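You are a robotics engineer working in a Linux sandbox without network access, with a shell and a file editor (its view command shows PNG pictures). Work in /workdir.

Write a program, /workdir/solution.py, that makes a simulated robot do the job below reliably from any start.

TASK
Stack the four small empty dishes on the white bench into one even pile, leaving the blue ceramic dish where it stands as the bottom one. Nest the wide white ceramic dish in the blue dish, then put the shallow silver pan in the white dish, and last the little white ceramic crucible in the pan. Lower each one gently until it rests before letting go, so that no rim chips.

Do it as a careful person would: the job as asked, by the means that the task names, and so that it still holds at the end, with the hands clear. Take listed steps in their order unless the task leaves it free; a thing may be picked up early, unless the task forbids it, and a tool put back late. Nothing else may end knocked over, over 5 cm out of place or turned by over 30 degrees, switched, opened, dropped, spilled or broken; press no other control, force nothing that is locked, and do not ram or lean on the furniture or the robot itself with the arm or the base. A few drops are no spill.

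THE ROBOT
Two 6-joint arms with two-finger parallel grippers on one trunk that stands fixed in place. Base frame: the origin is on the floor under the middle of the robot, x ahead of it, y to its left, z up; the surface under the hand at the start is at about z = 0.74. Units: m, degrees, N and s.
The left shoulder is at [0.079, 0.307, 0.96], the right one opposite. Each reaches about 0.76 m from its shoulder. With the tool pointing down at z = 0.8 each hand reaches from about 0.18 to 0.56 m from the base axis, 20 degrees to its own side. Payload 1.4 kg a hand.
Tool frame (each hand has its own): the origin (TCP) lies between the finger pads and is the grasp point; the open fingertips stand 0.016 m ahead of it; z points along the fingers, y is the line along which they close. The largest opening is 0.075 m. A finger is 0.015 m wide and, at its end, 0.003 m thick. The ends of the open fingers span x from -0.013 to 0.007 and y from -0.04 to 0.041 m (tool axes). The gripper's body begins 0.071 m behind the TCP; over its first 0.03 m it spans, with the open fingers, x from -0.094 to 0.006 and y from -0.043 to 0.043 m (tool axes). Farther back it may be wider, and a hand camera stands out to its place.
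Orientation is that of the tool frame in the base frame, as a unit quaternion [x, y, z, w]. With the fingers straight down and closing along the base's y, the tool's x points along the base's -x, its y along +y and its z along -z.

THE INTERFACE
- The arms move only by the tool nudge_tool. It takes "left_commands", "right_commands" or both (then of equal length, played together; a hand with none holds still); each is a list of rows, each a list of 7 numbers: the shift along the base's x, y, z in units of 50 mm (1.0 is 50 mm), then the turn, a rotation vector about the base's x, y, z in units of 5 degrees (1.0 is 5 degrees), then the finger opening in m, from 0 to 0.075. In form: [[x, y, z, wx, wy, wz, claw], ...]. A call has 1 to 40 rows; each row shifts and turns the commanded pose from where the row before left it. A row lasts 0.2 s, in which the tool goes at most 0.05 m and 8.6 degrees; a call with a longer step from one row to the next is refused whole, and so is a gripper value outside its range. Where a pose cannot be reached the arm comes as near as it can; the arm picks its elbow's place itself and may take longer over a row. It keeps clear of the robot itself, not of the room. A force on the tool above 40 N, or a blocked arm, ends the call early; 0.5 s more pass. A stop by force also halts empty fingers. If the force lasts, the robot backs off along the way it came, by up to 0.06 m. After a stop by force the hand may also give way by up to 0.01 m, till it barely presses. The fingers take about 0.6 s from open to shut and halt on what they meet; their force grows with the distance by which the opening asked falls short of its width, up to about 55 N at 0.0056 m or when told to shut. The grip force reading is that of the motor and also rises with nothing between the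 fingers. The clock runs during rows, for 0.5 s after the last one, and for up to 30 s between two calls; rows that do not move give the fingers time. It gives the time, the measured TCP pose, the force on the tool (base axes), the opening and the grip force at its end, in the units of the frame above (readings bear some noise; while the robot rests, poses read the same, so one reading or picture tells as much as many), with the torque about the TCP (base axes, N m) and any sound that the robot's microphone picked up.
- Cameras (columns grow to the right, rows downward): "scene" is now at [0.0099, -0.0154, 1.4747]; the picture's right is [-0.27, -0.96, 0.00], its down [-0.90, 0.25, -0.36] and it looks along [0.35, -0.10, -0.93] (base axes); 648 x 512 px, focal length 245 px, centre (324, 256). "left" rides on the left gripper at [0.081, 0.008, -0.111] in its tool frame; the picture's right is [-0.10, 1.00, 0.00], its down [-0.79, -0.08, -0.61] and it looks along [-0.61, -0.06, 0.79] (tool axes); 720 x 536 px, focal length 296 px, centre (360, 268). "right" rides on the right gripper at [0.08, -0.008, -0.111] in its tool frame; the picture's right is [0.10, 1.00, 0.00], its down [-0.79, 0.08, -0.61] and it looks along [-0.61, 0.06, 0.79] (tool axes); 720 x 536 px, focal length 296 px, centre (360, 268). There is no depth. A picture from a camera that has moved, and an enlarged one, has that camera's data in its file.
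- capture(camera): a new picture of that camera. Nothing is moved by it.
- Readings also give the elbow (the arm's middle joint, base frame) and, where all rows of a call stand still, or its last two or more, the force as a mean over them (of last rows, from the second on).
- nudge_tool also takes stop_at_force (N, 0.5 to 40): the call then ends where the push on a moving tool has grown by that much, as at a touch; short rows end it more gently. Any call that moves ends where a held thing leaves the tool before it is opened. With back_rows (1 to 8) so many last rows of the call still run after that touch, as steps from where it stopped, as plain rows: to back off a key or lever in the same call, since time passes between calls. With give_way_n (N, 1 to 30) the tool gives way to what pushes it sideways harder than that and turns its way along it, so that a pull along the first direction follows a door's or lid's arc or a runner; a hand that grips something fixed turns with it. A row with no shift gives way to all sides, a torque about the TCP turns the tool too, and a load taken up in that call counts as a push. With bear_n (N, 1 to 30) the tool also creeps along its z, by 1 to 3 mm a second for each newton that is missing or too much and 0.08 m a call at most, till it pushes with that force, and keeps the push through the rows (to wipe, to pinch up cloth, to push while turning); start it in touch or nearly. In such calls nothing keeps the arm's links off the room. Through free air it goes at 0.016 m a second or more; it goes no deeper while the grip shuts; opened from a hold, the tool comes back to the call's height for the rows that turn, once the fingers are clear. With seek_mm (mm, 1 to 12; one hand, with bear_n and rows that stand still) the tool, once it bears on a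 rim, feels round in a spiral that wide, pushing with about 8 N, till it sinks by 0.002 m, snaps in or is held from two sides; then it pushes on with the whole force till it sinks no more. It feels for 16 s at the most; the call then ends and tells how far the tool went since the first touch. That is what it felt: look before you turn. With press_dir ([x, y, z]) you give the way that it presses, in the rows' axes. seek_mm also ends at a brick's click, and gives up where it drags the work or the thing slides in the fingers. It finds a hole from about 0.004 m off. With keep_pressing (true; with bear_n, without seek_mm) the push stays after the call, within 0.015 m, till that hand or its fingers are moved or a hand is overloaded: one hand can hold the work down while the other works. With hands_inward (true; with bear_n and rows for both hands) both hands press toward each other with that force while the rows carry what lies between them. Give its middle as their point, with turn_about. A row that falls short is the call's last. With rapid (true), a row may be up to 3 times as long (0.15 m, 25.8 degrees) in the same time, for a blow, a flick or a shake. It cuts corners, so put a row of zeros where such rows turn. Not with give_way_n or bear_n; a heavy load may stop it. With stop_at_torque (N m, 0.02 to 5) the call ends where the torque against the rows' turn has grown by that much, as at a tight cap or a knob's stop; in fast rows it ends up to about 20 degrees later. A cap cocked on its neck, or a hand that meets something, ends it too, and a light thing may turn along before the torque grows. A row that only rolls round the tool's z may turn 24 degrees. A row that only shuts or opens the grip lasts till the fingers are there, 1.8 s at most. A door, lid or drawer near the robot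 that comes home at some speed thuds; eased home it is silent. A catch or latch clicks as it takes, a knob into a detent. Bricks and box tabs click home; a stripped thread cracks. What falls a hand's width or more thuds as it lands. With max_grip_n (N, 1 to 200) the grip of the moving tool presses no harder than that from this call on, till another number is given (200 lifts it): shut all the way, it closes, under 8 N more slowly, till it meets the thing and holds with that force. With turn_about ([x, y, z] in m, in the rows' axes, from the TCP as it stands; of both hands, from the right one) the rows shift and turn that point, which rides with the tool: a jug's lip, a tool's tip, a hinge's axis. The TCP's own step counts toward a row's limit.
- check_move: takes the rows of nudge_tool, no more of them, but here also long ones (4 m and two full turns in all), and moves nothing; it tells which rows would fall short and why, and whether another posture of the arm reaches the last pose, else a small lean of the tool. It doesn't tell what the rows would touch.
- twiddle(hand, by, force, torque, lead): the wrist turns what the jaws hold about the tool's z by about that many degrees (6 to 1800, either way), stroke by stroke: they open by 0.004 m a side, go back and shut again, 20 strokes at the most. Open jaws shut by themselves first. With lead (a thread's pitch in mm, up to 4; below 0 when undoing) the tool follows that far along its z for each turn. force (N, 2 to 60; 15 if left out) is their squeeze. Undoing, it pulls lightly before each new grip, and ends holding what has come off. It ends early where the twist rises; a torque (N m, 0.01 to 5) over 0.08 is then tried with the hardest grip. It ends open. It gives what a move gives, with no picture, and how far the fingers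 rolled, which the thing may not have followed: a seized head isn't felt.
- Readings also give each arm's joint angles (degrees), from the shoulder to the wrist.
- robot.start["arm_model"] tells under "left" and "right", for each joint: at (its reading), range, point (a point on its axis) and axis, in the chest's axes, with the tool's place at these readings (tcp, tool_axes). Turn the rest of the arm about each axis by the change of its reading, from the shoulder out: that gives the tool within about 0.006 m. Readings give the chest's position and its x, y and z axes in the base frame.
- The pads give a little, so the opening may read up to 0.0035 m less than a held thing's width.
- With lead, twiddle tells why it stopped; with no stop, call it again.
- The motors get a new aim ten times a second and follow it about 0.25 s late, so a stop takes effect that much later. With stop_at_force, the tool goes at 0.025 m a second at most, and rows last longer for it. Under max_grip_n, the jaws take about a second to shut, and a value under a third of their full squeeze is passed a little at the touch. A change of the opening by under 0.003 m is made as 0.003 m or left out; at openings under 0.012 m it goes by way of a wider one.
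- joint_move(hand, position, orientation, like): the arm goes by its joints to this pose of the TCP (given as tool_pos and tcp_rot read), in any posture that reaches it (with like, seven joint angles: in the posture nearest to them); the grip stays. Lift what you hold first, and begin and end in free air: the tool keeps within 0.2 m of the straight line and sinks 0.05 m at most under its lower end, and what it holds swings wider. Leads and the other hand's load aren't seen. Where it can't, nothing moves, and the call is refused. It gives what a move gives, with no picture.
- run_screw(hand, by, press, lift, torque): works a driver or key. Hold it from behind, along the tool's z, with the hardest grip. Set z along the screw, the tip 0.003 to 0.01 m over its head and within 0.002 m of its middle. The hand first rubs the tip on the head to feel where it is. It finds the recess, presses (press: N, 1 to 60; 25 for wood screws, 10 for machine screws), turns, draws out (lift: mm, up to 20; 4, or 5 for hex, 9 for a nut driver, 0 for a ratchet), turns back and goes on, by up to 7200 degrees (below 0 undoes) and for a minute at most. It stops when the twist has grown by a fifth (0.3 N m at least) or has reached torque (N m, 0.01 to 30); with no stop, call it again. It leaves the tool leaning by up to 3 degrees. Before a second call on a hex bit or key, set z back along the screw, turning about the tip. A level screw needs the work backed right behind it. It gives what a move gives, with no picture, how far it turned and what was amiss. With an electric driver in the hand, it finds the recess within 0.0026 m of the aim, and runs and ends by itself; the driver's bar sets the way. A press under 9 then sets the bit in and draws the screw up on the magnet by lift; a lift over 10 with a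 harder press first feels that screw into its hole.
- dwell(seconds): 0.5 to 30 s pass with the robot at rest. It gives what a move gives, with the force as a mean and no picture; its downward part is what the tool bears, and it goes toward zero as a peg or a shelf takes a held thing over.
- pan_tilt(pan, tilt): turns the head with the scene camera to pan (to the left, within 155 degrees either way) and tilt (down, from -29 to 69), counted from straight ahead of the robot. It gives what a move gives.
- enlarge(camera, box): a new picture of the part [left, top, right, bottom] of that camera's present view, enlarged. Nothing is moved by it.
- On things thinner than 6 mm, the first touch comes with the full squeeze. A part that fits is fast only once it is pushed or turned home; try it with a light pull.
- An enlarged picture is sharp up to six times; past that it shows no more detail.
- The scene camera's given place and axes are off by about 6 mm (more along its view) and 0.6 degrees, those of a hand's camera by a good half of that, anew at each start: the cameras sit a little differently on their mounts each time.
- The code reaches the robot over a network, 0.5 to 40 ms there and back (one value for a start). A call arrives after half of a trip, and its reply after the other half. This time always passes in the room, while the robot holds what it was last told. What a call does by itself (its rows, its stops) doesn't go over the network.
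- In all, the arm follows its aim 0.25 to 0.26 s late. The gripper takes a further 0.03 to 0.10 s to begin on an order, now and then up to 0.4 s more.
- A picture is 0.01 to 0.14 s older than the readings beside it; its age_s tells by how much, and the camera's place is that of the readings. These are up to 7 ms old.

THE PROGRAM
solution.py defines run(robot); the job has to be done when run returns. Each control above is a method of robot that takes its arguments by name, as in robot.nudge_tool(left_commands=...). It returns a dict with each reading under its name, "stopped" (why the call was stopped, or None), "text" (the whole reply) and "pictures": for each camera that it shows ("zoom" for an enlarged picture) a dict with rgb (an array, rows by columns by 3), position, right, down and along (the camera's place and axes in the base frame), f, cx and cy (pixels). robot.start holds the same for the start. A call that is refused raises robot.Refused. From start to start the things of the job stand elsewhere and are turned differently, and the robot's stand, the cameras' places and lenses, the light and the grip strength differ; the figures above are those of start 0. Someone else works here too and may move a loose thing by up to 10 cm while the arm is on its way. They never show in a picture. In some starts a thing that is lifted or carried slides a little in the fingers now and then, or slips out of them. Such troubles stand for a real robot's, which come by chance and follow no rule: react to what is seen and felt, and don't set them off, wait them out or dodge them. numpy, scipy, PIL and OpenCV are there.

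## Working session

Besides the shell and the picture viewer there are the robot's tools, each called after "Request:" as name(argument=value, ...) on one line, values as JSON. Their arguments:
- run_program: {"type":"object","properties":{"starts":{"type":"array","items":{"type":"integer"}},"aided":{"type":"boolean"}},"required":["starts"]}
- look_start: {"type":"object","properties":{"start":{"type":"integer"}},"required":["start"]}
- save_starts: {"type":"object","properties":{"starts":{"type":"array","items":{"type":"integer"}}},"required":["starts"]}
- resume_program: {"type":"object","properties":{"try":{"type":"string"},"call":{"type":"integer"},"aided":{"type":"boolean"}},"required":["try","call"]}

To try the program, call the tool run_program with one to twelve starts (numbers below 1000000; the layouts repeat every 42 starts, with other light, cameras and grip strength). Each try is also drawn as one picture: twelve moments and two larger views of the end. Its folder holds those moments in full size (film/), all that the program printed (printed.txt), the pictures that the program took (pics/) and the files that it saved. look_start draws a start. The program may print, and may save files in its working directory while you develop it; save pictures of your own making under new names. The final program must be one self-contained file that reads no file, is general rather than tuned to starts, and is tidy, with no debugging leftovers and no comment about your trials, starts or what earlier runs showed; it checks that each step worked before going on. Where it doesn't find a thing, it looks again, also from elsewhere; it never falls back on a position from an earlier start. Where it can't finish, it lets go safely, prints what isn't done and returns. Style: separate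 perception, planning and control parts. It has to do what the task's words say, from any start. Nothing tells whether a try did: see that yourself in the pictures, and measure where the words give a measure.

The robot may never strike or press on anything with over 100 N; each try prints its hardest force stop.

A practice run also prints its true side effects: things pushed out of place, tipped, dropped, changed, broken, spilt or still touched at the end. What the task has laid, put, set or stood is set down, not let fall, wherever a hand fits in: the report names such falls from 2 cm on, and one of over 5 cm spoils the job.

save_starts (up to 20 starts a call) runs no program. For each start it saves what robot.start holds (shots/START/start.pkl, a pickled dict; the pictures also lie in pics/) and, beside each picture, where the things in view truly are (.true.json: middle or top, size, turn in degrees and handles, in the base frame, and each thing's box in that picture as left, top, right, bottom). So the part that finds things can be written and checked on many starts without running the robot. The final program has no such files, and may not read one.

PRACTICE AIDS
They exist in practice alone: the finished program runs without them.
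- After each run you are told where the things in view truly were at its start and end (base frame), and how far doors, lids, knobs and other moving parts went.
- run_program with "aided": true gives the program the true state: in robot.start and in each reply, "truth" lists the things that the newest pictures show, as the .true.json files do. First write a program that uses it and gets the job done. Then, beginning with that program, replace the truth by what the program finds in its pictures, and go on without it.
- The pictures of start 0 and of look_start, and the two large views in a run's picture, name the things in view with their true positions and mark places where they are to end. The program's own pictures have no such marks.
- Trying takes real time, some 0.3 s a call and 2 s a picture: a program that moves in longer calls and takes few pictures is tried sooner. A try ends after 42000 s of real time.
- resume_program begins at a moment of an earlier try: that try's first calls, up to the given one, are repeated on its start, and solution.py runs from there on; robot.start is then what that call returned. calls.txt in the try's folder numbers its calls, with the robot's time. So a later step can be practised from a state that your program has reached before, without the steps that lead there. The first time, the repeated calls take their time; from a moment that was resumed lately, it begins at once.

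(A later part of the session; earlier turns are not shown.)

```bash
cd /workdir && ls && cat build.sh && cat src/a_head.py src/b_perc.py
```

```text
__pycache__
brief.sh
build.sh
ctl.py
debug.py
dev.py
e1.py
e2.py
e3.py
e4.py
ed.py
fits.pkl
io_.py
kin.py
lg.py
main.py
mont.py
per.py
pics
plot.py
prof.py
reach.py
runs
shots
show.py
solution.py
src
st.py
start0
t1.py
t10.py
t11.py
t12.py
t13.py
t14.py
t2.py
t3.py
t4.py
t5.py
t6.py
t7.py
t8.py
t9.py
tab.py
v
#!/bin/sh
cd /workdir; cat src/a_head.py src/b_perc.py src/c_survey.py src/d_plan.py src/e_ctl.py > main.py
if [ "$1" = final ]; then cp main.py solution.py; else cat main.py debug.py > solution.py; fi
python3 -c "import ast;ast.parse(open('/workdir/solution.py').read())"
"""Stack the four dishes: white dish in the blue one, then the pan, then the crucible.

Perception fits models of the dishes to the edges in a picture. The head camera
finds them; the hand cameras measure them against the fingertips, because the
read pose of a hand is off by more than a rim grip allows. Planning picks the
hand and the side to grip from. Control moves the soft arms and checks each step.
Lengths are in metres and angles in radians.
"""
from collections import Counter
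from dataclasses import dataclass, replace

import cv2
import numpy as np
from scipy import ndimage
from scipy.spatial.transform import Rotation

BENCH = 0.74
UP = np.array([0.0, 0.0, 1.0])


class Trouble(Exception):
    """A step did not work; the job looks again and goes on from what it sees."""


# ------------------------------------------------------------------ geometry

def unit(vector):
    return np.asarray(vector, float) / np.linalg.norm(vector)


def heading(azimuth):
    return np.array([np.cos(azimuth), np.sin(azimuth), 0.0])


def turn_by(vector):
    """The rotation matrix of a rotation vector."""
    angle = np.linalg.norm(vector)
    if angle < 1e-12:
        return np.eye(3)
    x, y, z = vector / angle
    cross = np.array([[0, -z, y], [z, 0, -x], [-y, x, 0]])
    return np.eye(3) + np.sin(angle) * cross + (1 - np.cos(angle)) * cross @ cross


def turn_vector(matrix):
    return Rotation.from_matrix(matrix).as_rotvec()


def angle_between(a, b):
    return np.arctan2(np.linalg.norm(np.cross(a, b)), a @ b)


def turn_onto(a, b):
    """The shortest rotation that takes direction a to direction b."""
    axis = np.cross(a, b)
    return turn_by(axis / max(np.linalg.norm(axis), 1e-12) * angle_between(a, b))


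def across(axis):
    """Two unit vectors at right angles to the axis and to each other."""
    first = unit(np.cross([0.0, 1.0, 0.0] if abs(axis[1]) < 0.9 else [1.0, 0.0, 0.0], axis))
    return first, np.cross(axis, first)


def spokes(axis, count):
    first, second = across(axis)
    angles = np.arange(count) * 2 * np.pi / count
    return np.cos(angles)[:, None] * first + np.sin(angles)[:, None] * second


def apart(a, b):
    """The level distance between two points."""
    return np.linalg.norm((a - b)[..., :2], axis=-1)


# ------------------------------------------------------ the dishes and the hand

GREY = (1 / 3, 1 / 3, 1 / 3)
DARK = (-1 / 3, -1 / 3, -1 / 3)
WARM = (0.6, 0.4, 0.0)


@dataclass(frozen=True)
class Edge:
    """A circle on a dish that shows as an edge, or the side outline from there down to a second circle.

    The inner side of a 'rim' edge is brighter in the tint; other edges may step either way.
    """
    part: str
    radius: float
    depth: float
    weight: float
    tint: tuple = GREY
    down_to: tuple = None


@dataclass(frozen=True)
class Shape:
    name: str
    radius: float
    height: float
    wall: float
    foot: float
    edges: tuple
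    shade: tuple             # the range of its brightness, as a share of the bench's
    seat: float = 0.0        # height of its rim over the rim of the dish that it nests in
    askew: float = 0.0       # from this tilt on it does not sit evenly
    flare: float = 0.0       # lean of the wall where it is pinched; 0 if it is gripped whole
    grip_depth: float = 0.0  # how far below the rim the fingertips go
    open_to: float = 0.0     # finger opening on the way in
    let_go_by: float = 0.0   # by how much the fingers open to let it go
    aside: float = 0.0       # how far off centre it is set down, to leave room for the outer finger
    squeeze: float = 200.0   # limit of the grip force in newtons
    load: float = 0.0        # weight in newtons


BLUE = Shape('blue dish', 0.0598, 0.040, 0.0021, 0.0500, (
    Edge('rim', 0.0598, 0, 1.0, (-0.3, 0.3, 0.7)), Edge('rim', 0.0577, 0, 0.6, (-0.7, -0.3, 0.0)),
    Edge('floor', 0.0488, 0.037, 0.4), Edge('foot', 0.0503, 0.0385, 0.4)), (0.6, 1.4))
WHITE = Shape('white dish', 0.0598, 0.030, 0.0023, 0.0520, (
    Edge('rim', 0.0598, 0, 1.0, WARM), Edge('rim', 0.0575, 0, 0.5, DARK),
    Edge('floor', 0.0488, 0.027, 0.4), Edge('foot', 0.0526, 0.0275, 0.3)), (0.6, 1.5),
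    seat=0.014, askew=np.radians(4), flare=np.radians(15), grip_depth=0.010, open_to=0.028,
    let_go_by=0.014, load=2.0)
PAN = Shape('pan', 0.0447, 0.0135, 0.0011, 0.0387, (
    Edge('rim', 0.0447, 0, 1.0), Edge('rim', 0.0436, 0, 1.0, DARK),
    Edge('floor', 0.0385, 0.012, 0.7), Edge('foot', 0.0387, 0.0125, 0.2)), (0.35, 1.1),
    seat=-0.0115, askew=np.radians(6), flare=np.radians(19), grip_depth=0.007, open_to=0.021,
    let_go_by=0.0035, aside=0.003, load=0.1)
CRUCIBLE = Shape('crucible', 0.0209, 0.040, 0.0027, 0.0127, (
    Edge('lip', 0.0208, 0, 1.0, WARM), Edge('rim', 0.0182, 0, 1.0, DARK),
    Edge('foot', 0.0126, 0.040, 0.8), Edge('side', 0.0205, 0.003, 0.2, down_to=(0.0194, 0.019)),
    Edge('side', 0.0191, 0.020, 0.25, down_to=(0.0128, 0.039))), (0.7, 1.4),
    seat=0.0285, askew=np.radians(12), grip_depth=0.026, open_to=0.064,
    let_go_by=0.016, squeeze=20.0, load=0.3)
PILE = (BLUE, WHITE, PAN, CRUCIBLE)

TIP = np.array([0.0068, 0.0, 0.015])  # the corner of a fingertip that the hand camera sees, tool axes
TIP_GAP = 0.003                       # by so much these corners stand wider than the opening
FINGER = ((0.017, 0.0, 0.008, 0.003), (-0.012, -0.022, 0.008, 0.009),
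          (-0.067, -0.06, 0.010, 0.023))  # cross-sections: z, from x, to x, thickness


def gripper_parts(opening):
    """The corners of the convex parts of the fingers and the palm, in tool axes."""
    parts = [[(x, side * (opening / 2 + y), z) for z, x0, x1, thick in FINGER[k:k + 2]
              for x in (x0, x1) for y in (0, thick)] for k in (0, 1) for side in (-1, 1)]
    parts.append([(x, y, z) for x in (-0.094, 0.008) for y in (-0.05, 0.05) for z in (-0.067, -0.09)])
    return np.array(parts)


@dataclass(frozen=True, eq=False)
class Dish:
    """A dish somewhere: the middle of its rim, its upward axis and how well a picture bears it out."""
    shape: Shape
    centre: np.ndarray
    axis: np.ndarray
    score: float = 0.0

    def moved(self, shift):
        return replace(self, centre=self.centre + shift)

    def seen_from(self, place, turn):
        return replace(self, centre=(self.centre - place) @ turn, axis=self.axis @ turn)

    def carried_by(self, place, turn):
        return replace(self, centre=place + turn @ self.centre, axis=turn @ self.axis)

    def seat_for(self, shape):
        return Dish(shape, self.centre + shape.seat * self.axis, self.axis)

    def tilt(self):
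        return angle_between(self.axis, UP)

    def bounds(self, margin):
        ring = spokes(self.axis, 36)
        return np.r_[self.centre + ring * (self.shape.radius + margin),
                     self.centre - self.axis * self.shape.height + ring * (self.shape.foot + margin)]

    def distance(self, points):
        """How far the points are from the cylinder that holds the dish."""
        out = apart(points, self.centre) - self.shape.radius
        over = points[..., 2] - self.centre[2]
        return np.where((out > 0) & (over > 0), np.hypot(out, over), np.maximum(out, over))

    def hides(self, eye, points, margin=0.001):
        """Which of the points the dish hides from the eye."""
        shape, rays = self.shape, points - eye
        depths = np.linspace(0, shape.height, 8)[:, None]
        sink = -(rays @ self.axis)
        reach = (depths - (self.centre - eye) @ self.axis) / np.where(np.abs(sink) < 1e-9, 1e-9, sink)
        off = np.linalg.norm(eye + reach[..., None] * rays - (self.centre - depths * self.axis)[:, None], axis=-1)
        before = (reach > 0) & (reach < 0.995)
        within = before & (off < shape.radius + (shape.foot - shape.radius) * depths / shape.height + margin)
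        through_mouth = (off[0] < shape.radius - shape.wall - margin) & (within == before).all(0) & ~before[-1]
        return within.any(0) & ~(before[0] & through_mouth)


def standing(shape, point):
    return Dish(shape, np.array([point[0], point[1], BENCH + shape.height]), UP)


# ---------------------------------------------------------------- perception

SURE = 0.42    # the least agreement of a fit that is believed
LIKELY = 0.32  # the same for a fit that lies close to where the dish was just seen


class View:
    """A picture with its camera."""

    def __init__(self, picture):
        self.rgb = picture['rgb'].astype(np.float32)
        self.eye = np.array(picture['position'], float)
        left, _, right = np.linalg.svd(np.array([picture[key] for key in ('right', 'down', 'along')], float))
        self.axes = left @ right
        self.focal = picture['f']
        self.middle = np.array([picture['cx'], picture['cy']]) - 0.5
        self.blocked = np.zeros(self.rgb.shape[:2], bool)
        self._slopes = {}

    def to_pixels(self, local):
        return self.middle + self.focal * local[..., :2] / np.maximum(local[..., 2:], 1e-3)

    def project(self, points):
        return self.to_pixels((points - self.eye) @ self.axes.T)

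    def rays(self, pixels):
        flat = (pixels - self.middle) / self.focal
        return np.concatenate([flat, np.ones_like(flat[..., :1])], -1) @ self.axes

    def at_height(self, point, height):
        """The point at this height that lies on the same line of sight."""
        return self.eye + (point - self.eye) * (height - self.eye[2]) / (point[2] - self.eye[2])

    def scale(self, point):
        """Pixels per metre at the point."""
        return self.focal / max((point - self.eye) @ self.axes[2], 0.02)

    def box_around(self, points, pad):
        size = np.array(self.blocked.shape[::-1])
        pixels = self.project(np.asarray(points))
        low = np.clip(pixels.min(0) - pad, 0, size - 40)
        high = np.clip(pixels.max(0) + pad, low + 40, size)
        return [int(value) for value in (*low, *high)]

    def block(self, bodies):
        """Leave out what lies behind these convex bodies, each given by its corners."""
        mask = np.ones(self.blocked.shape, np.uint8)
        for corners in bodies:
            cv2.fillConvexPoly(mask, cv2.convexHull(np.rint(self.project(corners)).astype(np.int32)), 0)
        self.blocked |= cv2.distanceTransform(mask, cv2.DIST_L2, 3) <= 0.001 * self.scale(bodies[0][0]) + 2

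    def shows(self, pixels):
        height, width = self.blocked.shape
        u, v = np.rint(pixels[..., 0]).astype(int), np.rint(pixels[..., 1]).astype(int)
        inside = (u >= 3) & (u < width - 3) & (v >= 3) & (v < height - 3)
        return inside & ~self.blocked[np.clip(v, 0, height - 1), np.clip(u, 0, width - 1)]

    @staticmethod
    def sample(image, pixels):
        flat = pixels.reshape(-1, pixels.shape[-2], 2).astype(np.float32)
        values = cv2.remap(image, flat, None, cv2.INTER_LINEAR, borderMode=cv2.BORDER_REPLICATE)
        return values.reshape(*pixels.shape[:-1], -1)

    def colours(self, points):
        return self.sample(self.rgb, self.project(points))

    def contrast(self, edge, pixels, outward, blur=1.0):
        """The height of the step across the edge at these pixels, in grey levels."""
        key = (edge.tint, round(blur, 1))
        if key not in self._slopes:
            smooth = cv2.GaussianBlur(self.rgb @ np.float32(edge.tint), (0, 0), key[1])
            self._slopes[key] = np.dstack([cv2.Sobel(smooth, -1, 1, 0), cv2.Sobel(smooth, -1, 0, 1)]) * key[1] * 0.31
        step = -(self.sample(self._slopes[key], pixels) * outward).sum(-1) * self.shows(pixels)
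        return step if edge.part == 'rim' else np.abs(step)


def squash(step, knee=6.0):
    return step / (np.abs(step) + knee)


def side_lines(eye, dish, edge, count):
    """Points down both sides of a conical wall where the line of sight grazes it, with the ways out and along."""
    (radius, depth), sight = edge.down_to, eye - dish.centre + edge.depth * dish.axis
    slope, level = (edge.radius - radius) / (depth - edge.depth), sight - (sight @ dish.axis) * dish.axis
    cos = min((edge.radius + slope * sight @ dish.axis) / np.linalg.norm(level), 0.9)
    sides = np.repeat([-1, 1], count // 2)[:, None] * np.cross(dish.axis, unit(level))
    radial = cos * unit(level) + np.sqrt(1 - cos ** 2) * sides
    along = -dish.axis - slope * radial
    down = np.abs(np.linspace(-1, 1, count))[:, None] * (depth - edge.depth)
    return dish.centre - edge.depth * dish.axis + edge.radius * radial + down * along, radial, along


def outline(view, dish, edge, others, count=120):
    """Points along an edge, their pixels, the outward normals in the picture, and which are in plain sight."""
    shape = dish.shape
    if edge.down_to:
        points, radial, along = side_lines(view.eye, dish, edge, count)
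    else:
        radial = spokes(dish.axis, count)
        points, along = dish.centre - edge.depth * dish.axis + edge.radius * radial, np.cross(dish.axis, radial)
    pixels = view.project(points)
    along = view.project(points + 1e-4 * along) - pixels
    normals = along[:, ::-1] * [1, -1] / np.maximum(np.linalg.norm(along, axis=1, keepdims=True), 1e-12)
    normals *= np.sign(((view.project(points + 1e-4 * radial) - pixels) * normals).sum(1))[:, None]
    seen = np.ones(count, bool)
    if edge.part == 'floor':
        seen = ~dish.hides(view.eye, points - 0.002 * radial + 0.001 * dish.axis)
    elif edge.part == 'foot':
        facing = radial - dish.axis * (shape.radius - shape.foot) / shape.height
        sight = view.eye - points
        seen = (facing * sight).sum(1) > 0.1 * np.linalg.norm(sight, axis=1)
    for other in others:
        seen &= ~other.hides(view.eye, points)
    return points, pixels, normals, seen


def agreement(view, dish, others=()):
    """From 0 to 1: how much of the dish's visible outline lies on edges of the picture."""
    total, weight = 0.0, 15.0
    for edge in dish.shape.edges:
        _, pixels, normals, seen = outline(view, dish, edge, others)
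        seen &= view.shows(pixels)
        near = pixels + np.array([-1.0, 0.0, 1.0])[:, None, None] * normals
        step = ndimage.uniform_filter1d(view.contrast(edge, near, normals), 3, axis=1, mode='wrap').max(0)
        total += edge.weight * squash(np.maximum(step, 0))[seen].sum()
        weight += edge.weight * seen.sum()
    return total / weight


def nearest_edges(view, edge, pixels, normals, spread):
    """For each outline pixel: how far along its normal the best edge lies, and how good that edge is."""
    shifts = np.linspace(-2.5, 2.5, 25) * spread
    step = view.contrast(edge, pixels + shifts[:, None, None] * normals, normals, 1.0 if spread < 3 else 1.5)
    step = np.maximum(ndimage.uniform_filter1d(step, 3, axis=1, mode='wrap'), 0)
    low, mid, high = step[:-2], step[1:-1], step[2:]
    merit = ((mid > low) & (mid >= high)) * squash(mid, 10.0) * np.exp(-0.25 * (shifts[1:-1, None] / spread) ** 2)
    best = merit.argmax(0), np.arange(len(pixels))
    fine = 0.5 * (high - low)[best] / np.maximum((2 * mid - low - high)[best], 1e-6)
    return shifts[best[0] + 1] + np.clip(fine, -0.5, 0.5) * (shifts[1] - shifts[0]), merit[best]


def refine(view, dish, others=(), lean=0.1, drift=(0.02, 0.02, 0.02)):
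    """Draw the dish onto the nearest edges; its axis and place are expected to be right within lean and drift."""
    expected = dish
    prior = np.array([*drift, lean, lean]) ** -2
    for reach in (0.003, 0.003, 0.002, 0.002, 0.0012, 0.0012, 0.0007, 0.0007, 0.0004, 0.0004):
        spread = max(reach * view.scale(dish.centre), 1.0)
        tips = np.array(across(dish.axis))
        rows, misses, weights = [], [], []
        for edge in dish.shape.edges:
            points, pixels, normals, seen = outline(view, dish, edge, others)
            miss, merit = nearest_edges(view, edge, pixels, normals, spread)
            moves = [*np.eye(3), *(np.cross(tip, points - dish.centre) for tip in tips)]
            rows.append(np.stack([((view.project(points + 1e-5 * move) - pixels) * normals).sum(1) * 1e5
                                  for move in moves], 1))
            misses.append(miss)
            weights.append(edge.weight * merit * (seen & view.shows(pixels)))
        rows, miss, weight = np.vstack(rows), np.concatenate(misses), np.concatenate(weights)
        pull = prior * np.r_[expected.centre - dish.centre, tips @ np.cross(dish.axis, expected.axis)]
        change = np.zeros(5)
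        for _ in range(4):
            trust = 0.3 * weight / (spread ** 2 + ((miss - rows @ change) / 0.6) ** 2)
            change = np.linalg.solve(rows.T @ (trust[:, None] * rows) + np.diag(prior), rows.T @ (trust * miss) + pull)
        dish = replace(dish, centre=dish.centre + change[:3], axis=turn_by(change[3:] @ tips) @ dish.axis)
    return replace(dish, score=agreement(view, dish, others))


def candidates(view, guess, span, others=(), keep=6):
    """The places within span of the guess where the dish's outline best meets the picture's edges."""
    sight = unit(guess.centre - view.eye)
    first, second = across(sight)
    grid = np.arange(-span, span + 1e-6, 0.0015)
    depths = np.linspace(-span, span, 2 * int(span / 0.005) + 3)
    centres = guess.centre + depths[:, None, None, None] * sight + grid[:, None, None] * first + grid[:, None] * second
    local = ((centres - view.eye) @ view.axes.T).astype(np.float32)
    blur = float(np.clip(0.0009 * view.scale(guess.centre), 1.0, 3.0))
    total = np.zeros(centres.shape[:3], np.float32)
    for edge in guess.shape.edges:
        points, _, normals, seen = outline(view, guess, edge, others, 36)
        for point, normal in zip(points[seen], normals[seen]):
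            pixels = view.to_pixels(local + view.axes @ (point - guess.centre))
            total += edge.weight * squash(view.contrast(edge, pixels, normal, blur))
    peaks = np.argwhere(total == ndimage.maximum_filter(total, (3, 5, 5)))
    peaks = peaks[np.argsort(-total[tuple(peaks.T)])[:keep]]
    return [replace(guess, centre=centres[tuple(peak)]) for peak in peaks]


def locate(view, guess, span, others=(), lean=0.1):
    """The best fit of a dish within about span of the guess; the others may hide parts of it."""
    fits = [refine(view, start, others, lean) for start in (guess, *candidates(view, guess, span, others))]
    return max(fits, key=lambda dish: dish.score - 0.04 * (np.linalg.norm(dish.centre - guess.centre) / span) ** 2)


def follow(view, dish):
    """The fit of a standing dish that was measured a moment ago, of which only a short arc may show."""
    fit = refine(view, dish, lean=0.01, drift=(0.0015, 0.0015, 0.0003))
    return fit if fit.score > SURE else dish


def find_fingertips(view, place, turn, opening):
    """The lines of sight to both fingertips in tool axes, or None unless both stand out clearly."""
    grey, zoom, tips = cv2.GaussianBlur(view.rgb.mean(2), (0, 0), 0.8), 3, []
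    for side in (-1, 1):
        tip = place + turn @ (TIP + [0, side * (opening + TIP_GAP) / 2, 0])
        mm = view.scale(tip) * 1e-3 * zoom
        size = int(30 * mm / zoom)
        centre = view.project(tip) + [0, 3 * mm / zoom]
        patch = cv2.resize(cv2.getRectSubPix(grey, (size, size), tuple(centre)), None, fx=zoom, fy=zoom)
        dark, light = np.percentile(patch[-size:], 8), np.median(patch[:size])
        labels, _ = ndimage.label(patch < dark + 0.3 * (light - dark))
        rows, columns = np.nonzero(labels == np.bincount(labels[-size:].ravel(), minlength=2)[1:].argmax() + 1)
        if light < 1.5 * dark or not len(rows) or rows.min() == 0:
            return None
        top = rows.min()
        narrow, wide = (np.sum(rows == top + int(below * mm)) / mm for below in (2, 6))
        if not (2.0 < narrow < 5.5 and 4.0 < wide < 10.5):
            return None
        spot = np.array([columns[rows < top + 1.5 * mm].mean(), top])
        tips.append(centre + (spot - (size * zoom - 1) / 2) / zoom)
    return view.rays(np.array(tips)) @ turn


def eye_from_fingertips(sightings):
    """Where the hand camera sits in tool axes, from (opening, lines of sight) pairs; None if they disagree."""
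    rows, values = [[0, 0, 0, 0.1]], [0.1 * TIP_GAP]
    for opening, rays in sightings:
        for side, ray in zip((-1, 1), rays):
            for normal in across(unit(ray)):
                rows.append([*normal, -side * normal[1] / 2])
                values.append(normal @ (TIP + [0, side * opening / 2, 0]))
    solution = np.linalg.lstsq(rows, values, rcond=None)[0]
    return solution[:3] if np.abs(np.array(rows) @ solution - values).max() < 0.0005 else None
```

```bash
cd /workdir && cat src/c_survey.py src/d_plan.py
```

```text
def bench_grid(step, height=BENCH):
    """Points over the part of the bench that the arms can reach, as rows (x) by columns (y)."""
    xs, ys = np.meshgrid(np.arange(0.26, 0.78, step), np.arange(-0.8, 0.8, step), indexing='ij')
    return np.stack([xs, ys, np.full_like(xs, height)], -1)


def ring_peaks(view, shape, keep=4, step=0.0015):
    """The places on the whole bench where the picture shows most of a rim of this size."""
    plane = bench_grid(step, BENCH + shape.height)
    plane = plane[:, view.shows(view.project(plane)).any(0)]
    colours, shown = view.colours(plane), view.shows(view.project(plane))
    total = np.zeros(shown.shape, np.float32)
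    for edge in shape.edges[:2]:
        slope_x, slope_y = np.gradient(cv2.GaussianBlur(colours @ np.float32(edge.tint), (0, 0), 0.7))
        for x, y, _ in spokes(UP, 40):
            votes = np.float32(squash(-2.5 * (slope_x * x + slope_y * y)) * shown)
            inward = np.float32([[1, 0, -y * edge.radius / step], [0, 1, -x * edge.radius / step]])
            total += edge.weight * cv2.warpAffine(votes, inward, votes.shape[::-1])
    peaks = np.argwhere(total == ndimage.maximum_filter(total, 9))
    return [Dish(shape, plane[tuple(peak)], UP) for peak in peaks[np.argsort(-total[tuple(peaks.T)])[:keep]]]


def tone(view, points, bench_colour):
    """The median colour at these points, as a share of the bench's."""
    return np.median(view.colours(points.reshape(1, -1, 3))[0], 0) / bench_colour


def wall_is_blue(view, dish, bench_colour, outside):
    """Whether the near wall is blue on its outside, or else the far wall on its inside."""
    shape, radial = dish.shape, spokes(dish.axis, 72)
    facing = radial @ unit((view.eye - dish.centre) * [1, 1, 0])
    radial = radial[facing > 0.7] if outside else radial[facing < -0.7]
    shares = np.array([0.55, 0.65, 0.75] if outside else [0.25, 0.35, 0.45])[:, None, None]
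    wall = dish.centre + radial * (shape.radius + (shape.foot - shape.radius) * shares)
    red, _, blue = tone(view, wall - dish.axis * shape.height * shares, bench_colour)
    return blue > 1.1 * red


def has_its_colour(view, dish, bench_colour):
    shape = dish.shape
    rings = np.concatenate([spokes(dish.axis, 24) * share for share in (0.3, 0.6, 0.85)])
    colour = tone(view, dish.centre + shape.radius * rings, bench_colour)
    if shape in (BLUE, WHITE) and wall_is_blue(view, dish, bench_colour, False) != (shape is BLUE):
        return False
    return shape.shade[0] < colour.mean() < shape.shade[1] and (shape is BLUE or colour.max() < 1.3 * colour.min())


class Survey:
    """What the head camera shows: the even part of the pile, the loose dishes and the open bench."""
    STEP = 0.002

    def __init__(self, wide, close_ups):
        self.wide, self.close_ups = wide, close_ups
        self.grid = bench_grid(self.STEP)
        middle = self.grid[(np.abs(self.grid[..., 0] - 0.48) < 0.06) & (np.abs(self.grid[..., 1]) < 0.4)]
        self.bench_colour = np.median(wide.colours(middle[None])[0], 0)
        self.pile, self.loose, self.room = [], {}, None
        for shape in PILE:
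            self._add(shape)

    def dishes(self, but=None):
        return [dish for dish in (*self.pile, *self.loose.values()) if dish.shape is not but]

    def _close_up(self, point):
        return min(self.close_ups, key=lambda view: abs(view.project(point)[0] - view.rgb.shape[1] / 2))

    def _on_bench(self, shape):
        """The best fit of a dish that stands on the bench, or None."""
        found = []
        for view in self.close_ups:
            for peak in ring_peaks(view, shape):
                dish = refine(view, peak, self.dishes(), lean=0.02)
                if dish.score > SURE and has_its_colour(view, dish, self.bench_colour):
                    found.append(replace(dish, centre=view.at_height(dish.centre, BENCH + shape.height), axis=UP))
        return max(found, key=lambda dish: dish.score, default=None)

    def _in_pile(self, shape):
        """The fit of a dish in the top of the pile, or None."""
        seat = self.pile[-1].seat_for(shape)
        view = self._close_up(seat.centre)
        dish = locate(view, seat, 0.012, self.pile[1:])
        if dish.score < SURE or not has_its_colour(view, dish, self.bench_colour):
            return None
        return replace(dish, centre=view.at_height(dish.centre, seat.centre[2]))

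    def _blue_under(self, white):
        """The blue dish, if its wall shows under the white dish; else None."""
        view = self._close_up(white.centre)
        blue = standing(BLUE, view.at_height(white.centre, BENCH + BLUE.height + WHITE.seat))
        return blue if wall_is_blue(view, blue, self.bench_colour, True) else None

    def _add(self, shape):
        if shape is BLUE:
            blue = self._on_bench(BLUE)
            white = None if blue else self._on_bench(WHITE)
            blue = self._blue_under(white) if white else blue
            if not blue:
                raise Trouble('the blue dish is not in sight')
            self.pile.append(blue)
            return
        dish = self._in_pile(shape) if self.pile[-1].shape is PILE[PILE.index(shape) - 1] else None
        if dish and dish.tilt() < shape.askew:
            self.pile.append(replace(dish, axis=UP))
        elif dish or (dish := self._on_bench(shape)):
            self.loose[shape] = dish

    def _open_bench(self):
        """For each cell of the grid, how far it is from the bench's edges and from fixtures."""
        plain = np.zeros(self.grid.shape[:2], bool)
        for view in self.close_ups:
            logs = np.log(view.colours(self.grid) + 10)
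            steep = [np.abs(ndimage.gaussian_filter(logs.mean(-1), blur, order=order))
                     for blur, order in (((0.8, 4), (1, 0)), ((4, 0.8), (0, 1)))]
            like_bench = np.abs(logs - np.log(self.bench_colour + 10)).max(-1) < 0.5
            plain |= view.shows(view.project(self.grid)) & like_bench & (np.maximum(*steep) < 0.022)
        for dish in self.dishes():
            plain |= dish.hides(self.wide.eye, self.grid.reshape(-1, 3), 0.012).reshape(plain.shape)
        plain |= ndimage.binary_fill_holes(plain)
        room = ndimage.distance_transform_edt(np.pad(plain, 1))[1:-1, 1:-1] * self.STEP
        labels, _ = ndimage.label(room > 0.02)
        return room * (labels > 0) * np.isin(labels, [labels[self._cell(dish.centre)] for dish in self.dishes()])

    def room_at(self, points):
        if self.room is None:
            self.room = self._open_bench()
        return self.room[self._cell(points)]

    def _cell(self, points):
        cells = np.rint((points - self.grid[0, 0])[..., :2] / self.STEP).astype(int)
        return tuple(np.clip(cells, 0, np.array(self.grid.shape[:2]) - 1).T)

    def free_spots(self, radius, but=None):
        """Points of the bench with this much clear bench all round, and how much they have."""
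        spots = self.grid[::12, ::12].reshape(-1, 3)
        room = np.min([self.room_at(spots), *(dish.distance(spots) for dish in self.dishes(but))], 0)
        return spots[room > radius], room[room > radius]


# ------------------------------------------------------------------ planning

HOVER = 0.07    # height over a grip pose from which a dish is first looked at
CLEAR = 0.025   # room under a dish that is being carried
AZIMUTHS = np.radians(np.arange(-60, 61, 12))
CAMERA = np.array([0.086, 0.0, -0.119]) + 0.032 * np.r_[np.eye(3), -np.eye(3)]


class Kinematics:
    """The geometry of an arm, from the robot's own model."""

    def __init__(self, model, chest):
        self.real = [k for k, axis in enumerate(model['axis']) if np.linalg.norm(axis) > 0.5]
        self.rest = np.radians(model['at'])[self.real]
        self.low, self.high = np.radians(model['range'])[self.real].T
        self.pivots = np.array(model['point'])[self.real] + chest
        self.axes = np.array([unit(model['axis'][k]) for k in self.real])
        self.place = np.array(model['tcp']) + chest
        self.turn = Rotation.from_matrix(np.array(model['tool_axes']).T).as_matrix()

    def forward(self, angles):
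        """The tool's place and turn, and the Jacobian."""
        turn, shift, pivots, axes = np.eye(3), np.zeros(3), [], []
        for pivot, axis, angle in zip(self.pivots, self.axes, angles - self.rest):
            pivots.append(turn @ pivot + shift)
            axes.append(turn @ axis)
            turn = turn @ turn_by(axis * angle)
            shift = pivots[-1] - turn @ pivot
        place = turn @ self.place + shift
        return place, turn @ self.turn, np.r_[np.cross(axes, place - np.array(pivots)).T, np.array(axes).T]

    def solve(self, place, turn, angles):
        """The joint angles for a pose, found from the given ones on; None if it is out of reach."""
        weights = np.array([1, 1, 1, 0.2, 0.2, 0.2])
        for _ in range(25):
            now, turned, jacobian = self.forward(angles)
            miss, jacobian = weights * np.r_[place - now, turn_vector(turn @ turned.T)], weights[:, None] * jacobian
            if np.linalg.norm(miss) < 2e-4:
                return angles
            step = jacobian.T @ np.linalg.solve(jacobian @ jacobian.T + 1e-4 * np.eye(6), miss)
            angles = np.clip(angles + step * min(1, 0.6 / np.abs(step).max()), self.low + 0.02, self.high - 0.02)
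        return None

    def slack(self, poses):
        """The least angle by which a joint stays off its limit over these poses; -1 if one is out of reach."""
        angles, least = self.rest, np.inf
        for place, turn in poses:
            angles = self.solve(place, turn, angles)
            if angles is None:
                return -1
            least = min(least, (angles - self.low).min(), (self.high - angles).min())
        return least

    def route(self, angles, poses, step):
        """Joint angles along straight lines through the poses; None if a part is out of reach."""
        path = []
        for place, turn in poses:
            start, turned, _ = self.forward(angles)
            twist = turn_vector(turn @ turned.T)
            count = int(np.ceil(max(np.linalg.norm(place - start) / step, np.linalg.norm(twist) / (4 * step), 1)))
            for share in np.arange(1, count + 1) / count:
                angles = self.solve(start + share * (place - start), turn_by(share * twist) @ turned, angles)
                if angles is None:
                    return None
                path.append(angles)
        return path

    def gate(self, place):
        """A place in free air between the shoulder and this one, by way of which the hand comes and goes."""
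        out = unit((place - self.pivots[0]) * [1, 1, 0])
        return self.pivots[0] * [1, 1, 0] + 0.3 * out + (BENCH + 0.19) * UP


def frame(axis, toward):
    side = unit(np.cross(axis, toward))
    return np.c_[np.cross(side, axis), side, axis]


@dataclass(frozen=True, eq=False)
class Grip:
    """A dish in tool axes, and the direction in tool axes that the hand comes along, seen from above."""
    dish: Dish
    outward: np.ndarray

    def pose(self, dish, azimuth):
        """The tool pose that makes the gripped dish coincide with this one."""
        turn = frame(dish.axis, heading(azimuth)) @ frame(self.dish.axis, self.outward).T
        return dish.centre - turn @ self.dish.centre, turn

    def azimuth(self, turn):
        x, y, _ = turn @ self.outward
        return np.arctan2(y, x)


def grips_for(shape):
    """Wide dishes are pinched by the near wall, with the camera to either side; the crucible is taken whole."""
    grips = []
    if shape.flare:
        sin, cos = np.sin(shape.flare), np.cos(shape.flare)
        for side in (1, -1):
            outward, up = np.array([0, side * cos, sin]), np.array([0, side * sin, -cos])
            wall = np.array([-0.003, 0, TIP[2] - shape.grip_depth])
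            grips.append(Grip(Dish(shape, wall + (shape.radius - shape.wall / 2) * outward, up), outward))
    else:
        for lean in np.radians([26, 38]):
            outward, up = np.array([-np.cos(lean), 0, np.sin(lean)]), np.array([-np.sin(lean), 0, -np.cos(lean)])
            grips.append(Grip(Dish(shape, TIP + shape.grip_depth * up, up), outward))
    return grips


def stance(body, grip, dish, obstacles):
    """The merit and the azimuth of the best way to have this grip on the dish; no merit if there is none."""
    hand = np.r_[gripper_parts(dish.shape.open_to).reshape(-1, 3), CAMERA]
    best = 0.0, None
    for azimuth in AZIMUTHS:
        place, turn = grip.pose(dish, azimuth)
        clear = min([0.03, *(other.distance(place + hand @ turn.T).min() for other in obstacles)])
        if clear < 0.003:
            continue
        slack = body.slack([(place, turn), (place + HOVER * UP + 0.015 * heading(azimuth), turn)])
        merit = min(slack / np.radians(30), 1) * (clear / 0.03) * (1 - 0.3 * azimuth ** 2)
        if slack > np.radians(5) and merit > best[0]:
            best = merit, azimuth
    return best


@dataclass(frozen=True, eq=False)
class Transfer:
    """One hand's part: take the dish from one azimuth and set it down at the goal from another."""
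    merit: float
    side: str
    grip: Grip
    dish: Dish
    take_from: float
    goal: Dish
    put_from: float
    base: Dish = None  # the dish of the pile that the goal is measured from; None on the bench


def transfers(bodies, dish, goal, obstacles):
    """All the ways in which one hand can take the dish to the goal."""
    found = []
    for side, body in bodies.items():
        for grip in grips_for(dish.shape):
            take, take_from = stance(body, grip, dish, [o for o in obstacles if apart(o.centre, dish.centre) > 0.04])
            if take:
                put, put_from = stance(body, grip, goal, [o for o in obstacles if apart(o.centre, goal.centre) > 0.04])
                if put:
                    found.append(Transfer(take * put, side, grip, dish, take_from, goal, put_from))
    return found


def plan_transfer(bodies, survey, shape, mishaps):
    """The next transfer of a dish: into the pile, or else to where the other hand can take it on.

    Ways that have gone wrong count for less; mishaps tells how often, by shape and hand.
    """
    def best_of(ways):
        return max(ways, key=lambda way: way.merit * 0.5 ** mishaps[shape, way.side], default=None)

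    dish, obstacles, base = survey.loose[shape], survey.dishes(but=shape), survey.pile[:2][-1]
    goal = survey.pile[-1].seat_for(shape)
    direct = best_of(transfers(bodies, dish, goal, obstacles))
    if direct:
        return replace(direct, base=base)
    spots, room = survey.free_spots(shape.radius + 0.03, but=shape)
    stretch = np.max([apart(spots, body.pivots[0]) for body in bodies.values()], 0)
    for spot in spots[np.argsort(stretch - np.minimum(room, shape.radius + 0.06))[:6]]:
        halt = standing(shape, spot)
        first = best_of(transfers(bodies, dish, halt, obstacles))
        if first and transfers(bodies, halt, goal, obstacles):
            return first
    raise Trouble(f'no hand can take the {shape.name} to the pile')


def carry_poses(survey, grip, place, turn, end, end_azimuth):
    """Tool poses that carry a dish low over the open bench, and over the other dishes where they are in the way."""
    start, start_azimuth = grip.dish.carried_by(place, turn), grip.azimuth(turn)
    shape, shares = start.shape, np.linspace(0, 1, max(int(apart(start.centre, end.centre) / 0.02), 2) + 1)[1:]
    straight = start.centre + shares[:, None] * (end.centre - start.centre)
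    bows = [straight - bow * np.sqrt(np.sin(np.pi * shares).clip(0))[:, None] * [1, 0, 0] for bow in (0, 0.02, 0.04)]
    way = max(bows, key=lambda points: np.minimum(survey.room_at(points), shape.radius + 0.03).sum())
    way[:-1, 2] = min(start.centre[2], end.centre[2])
    for other in survey.dishes(but=shape):
        gap = np.maximum(apart(way, other.centre) - other.shape.radius - shape.radius - 0.03, 0)
        way[:-1, 2] = np.maximum(way[:, 2], other.centre[2] + CLEAR + shape.height - gap)[:-1]
    return [grip.pose(Dish(shape, point, UP), start_azimuth + share * (end_azimuth - start_azimuth))
            for point, share in zip(way, shares)]
```

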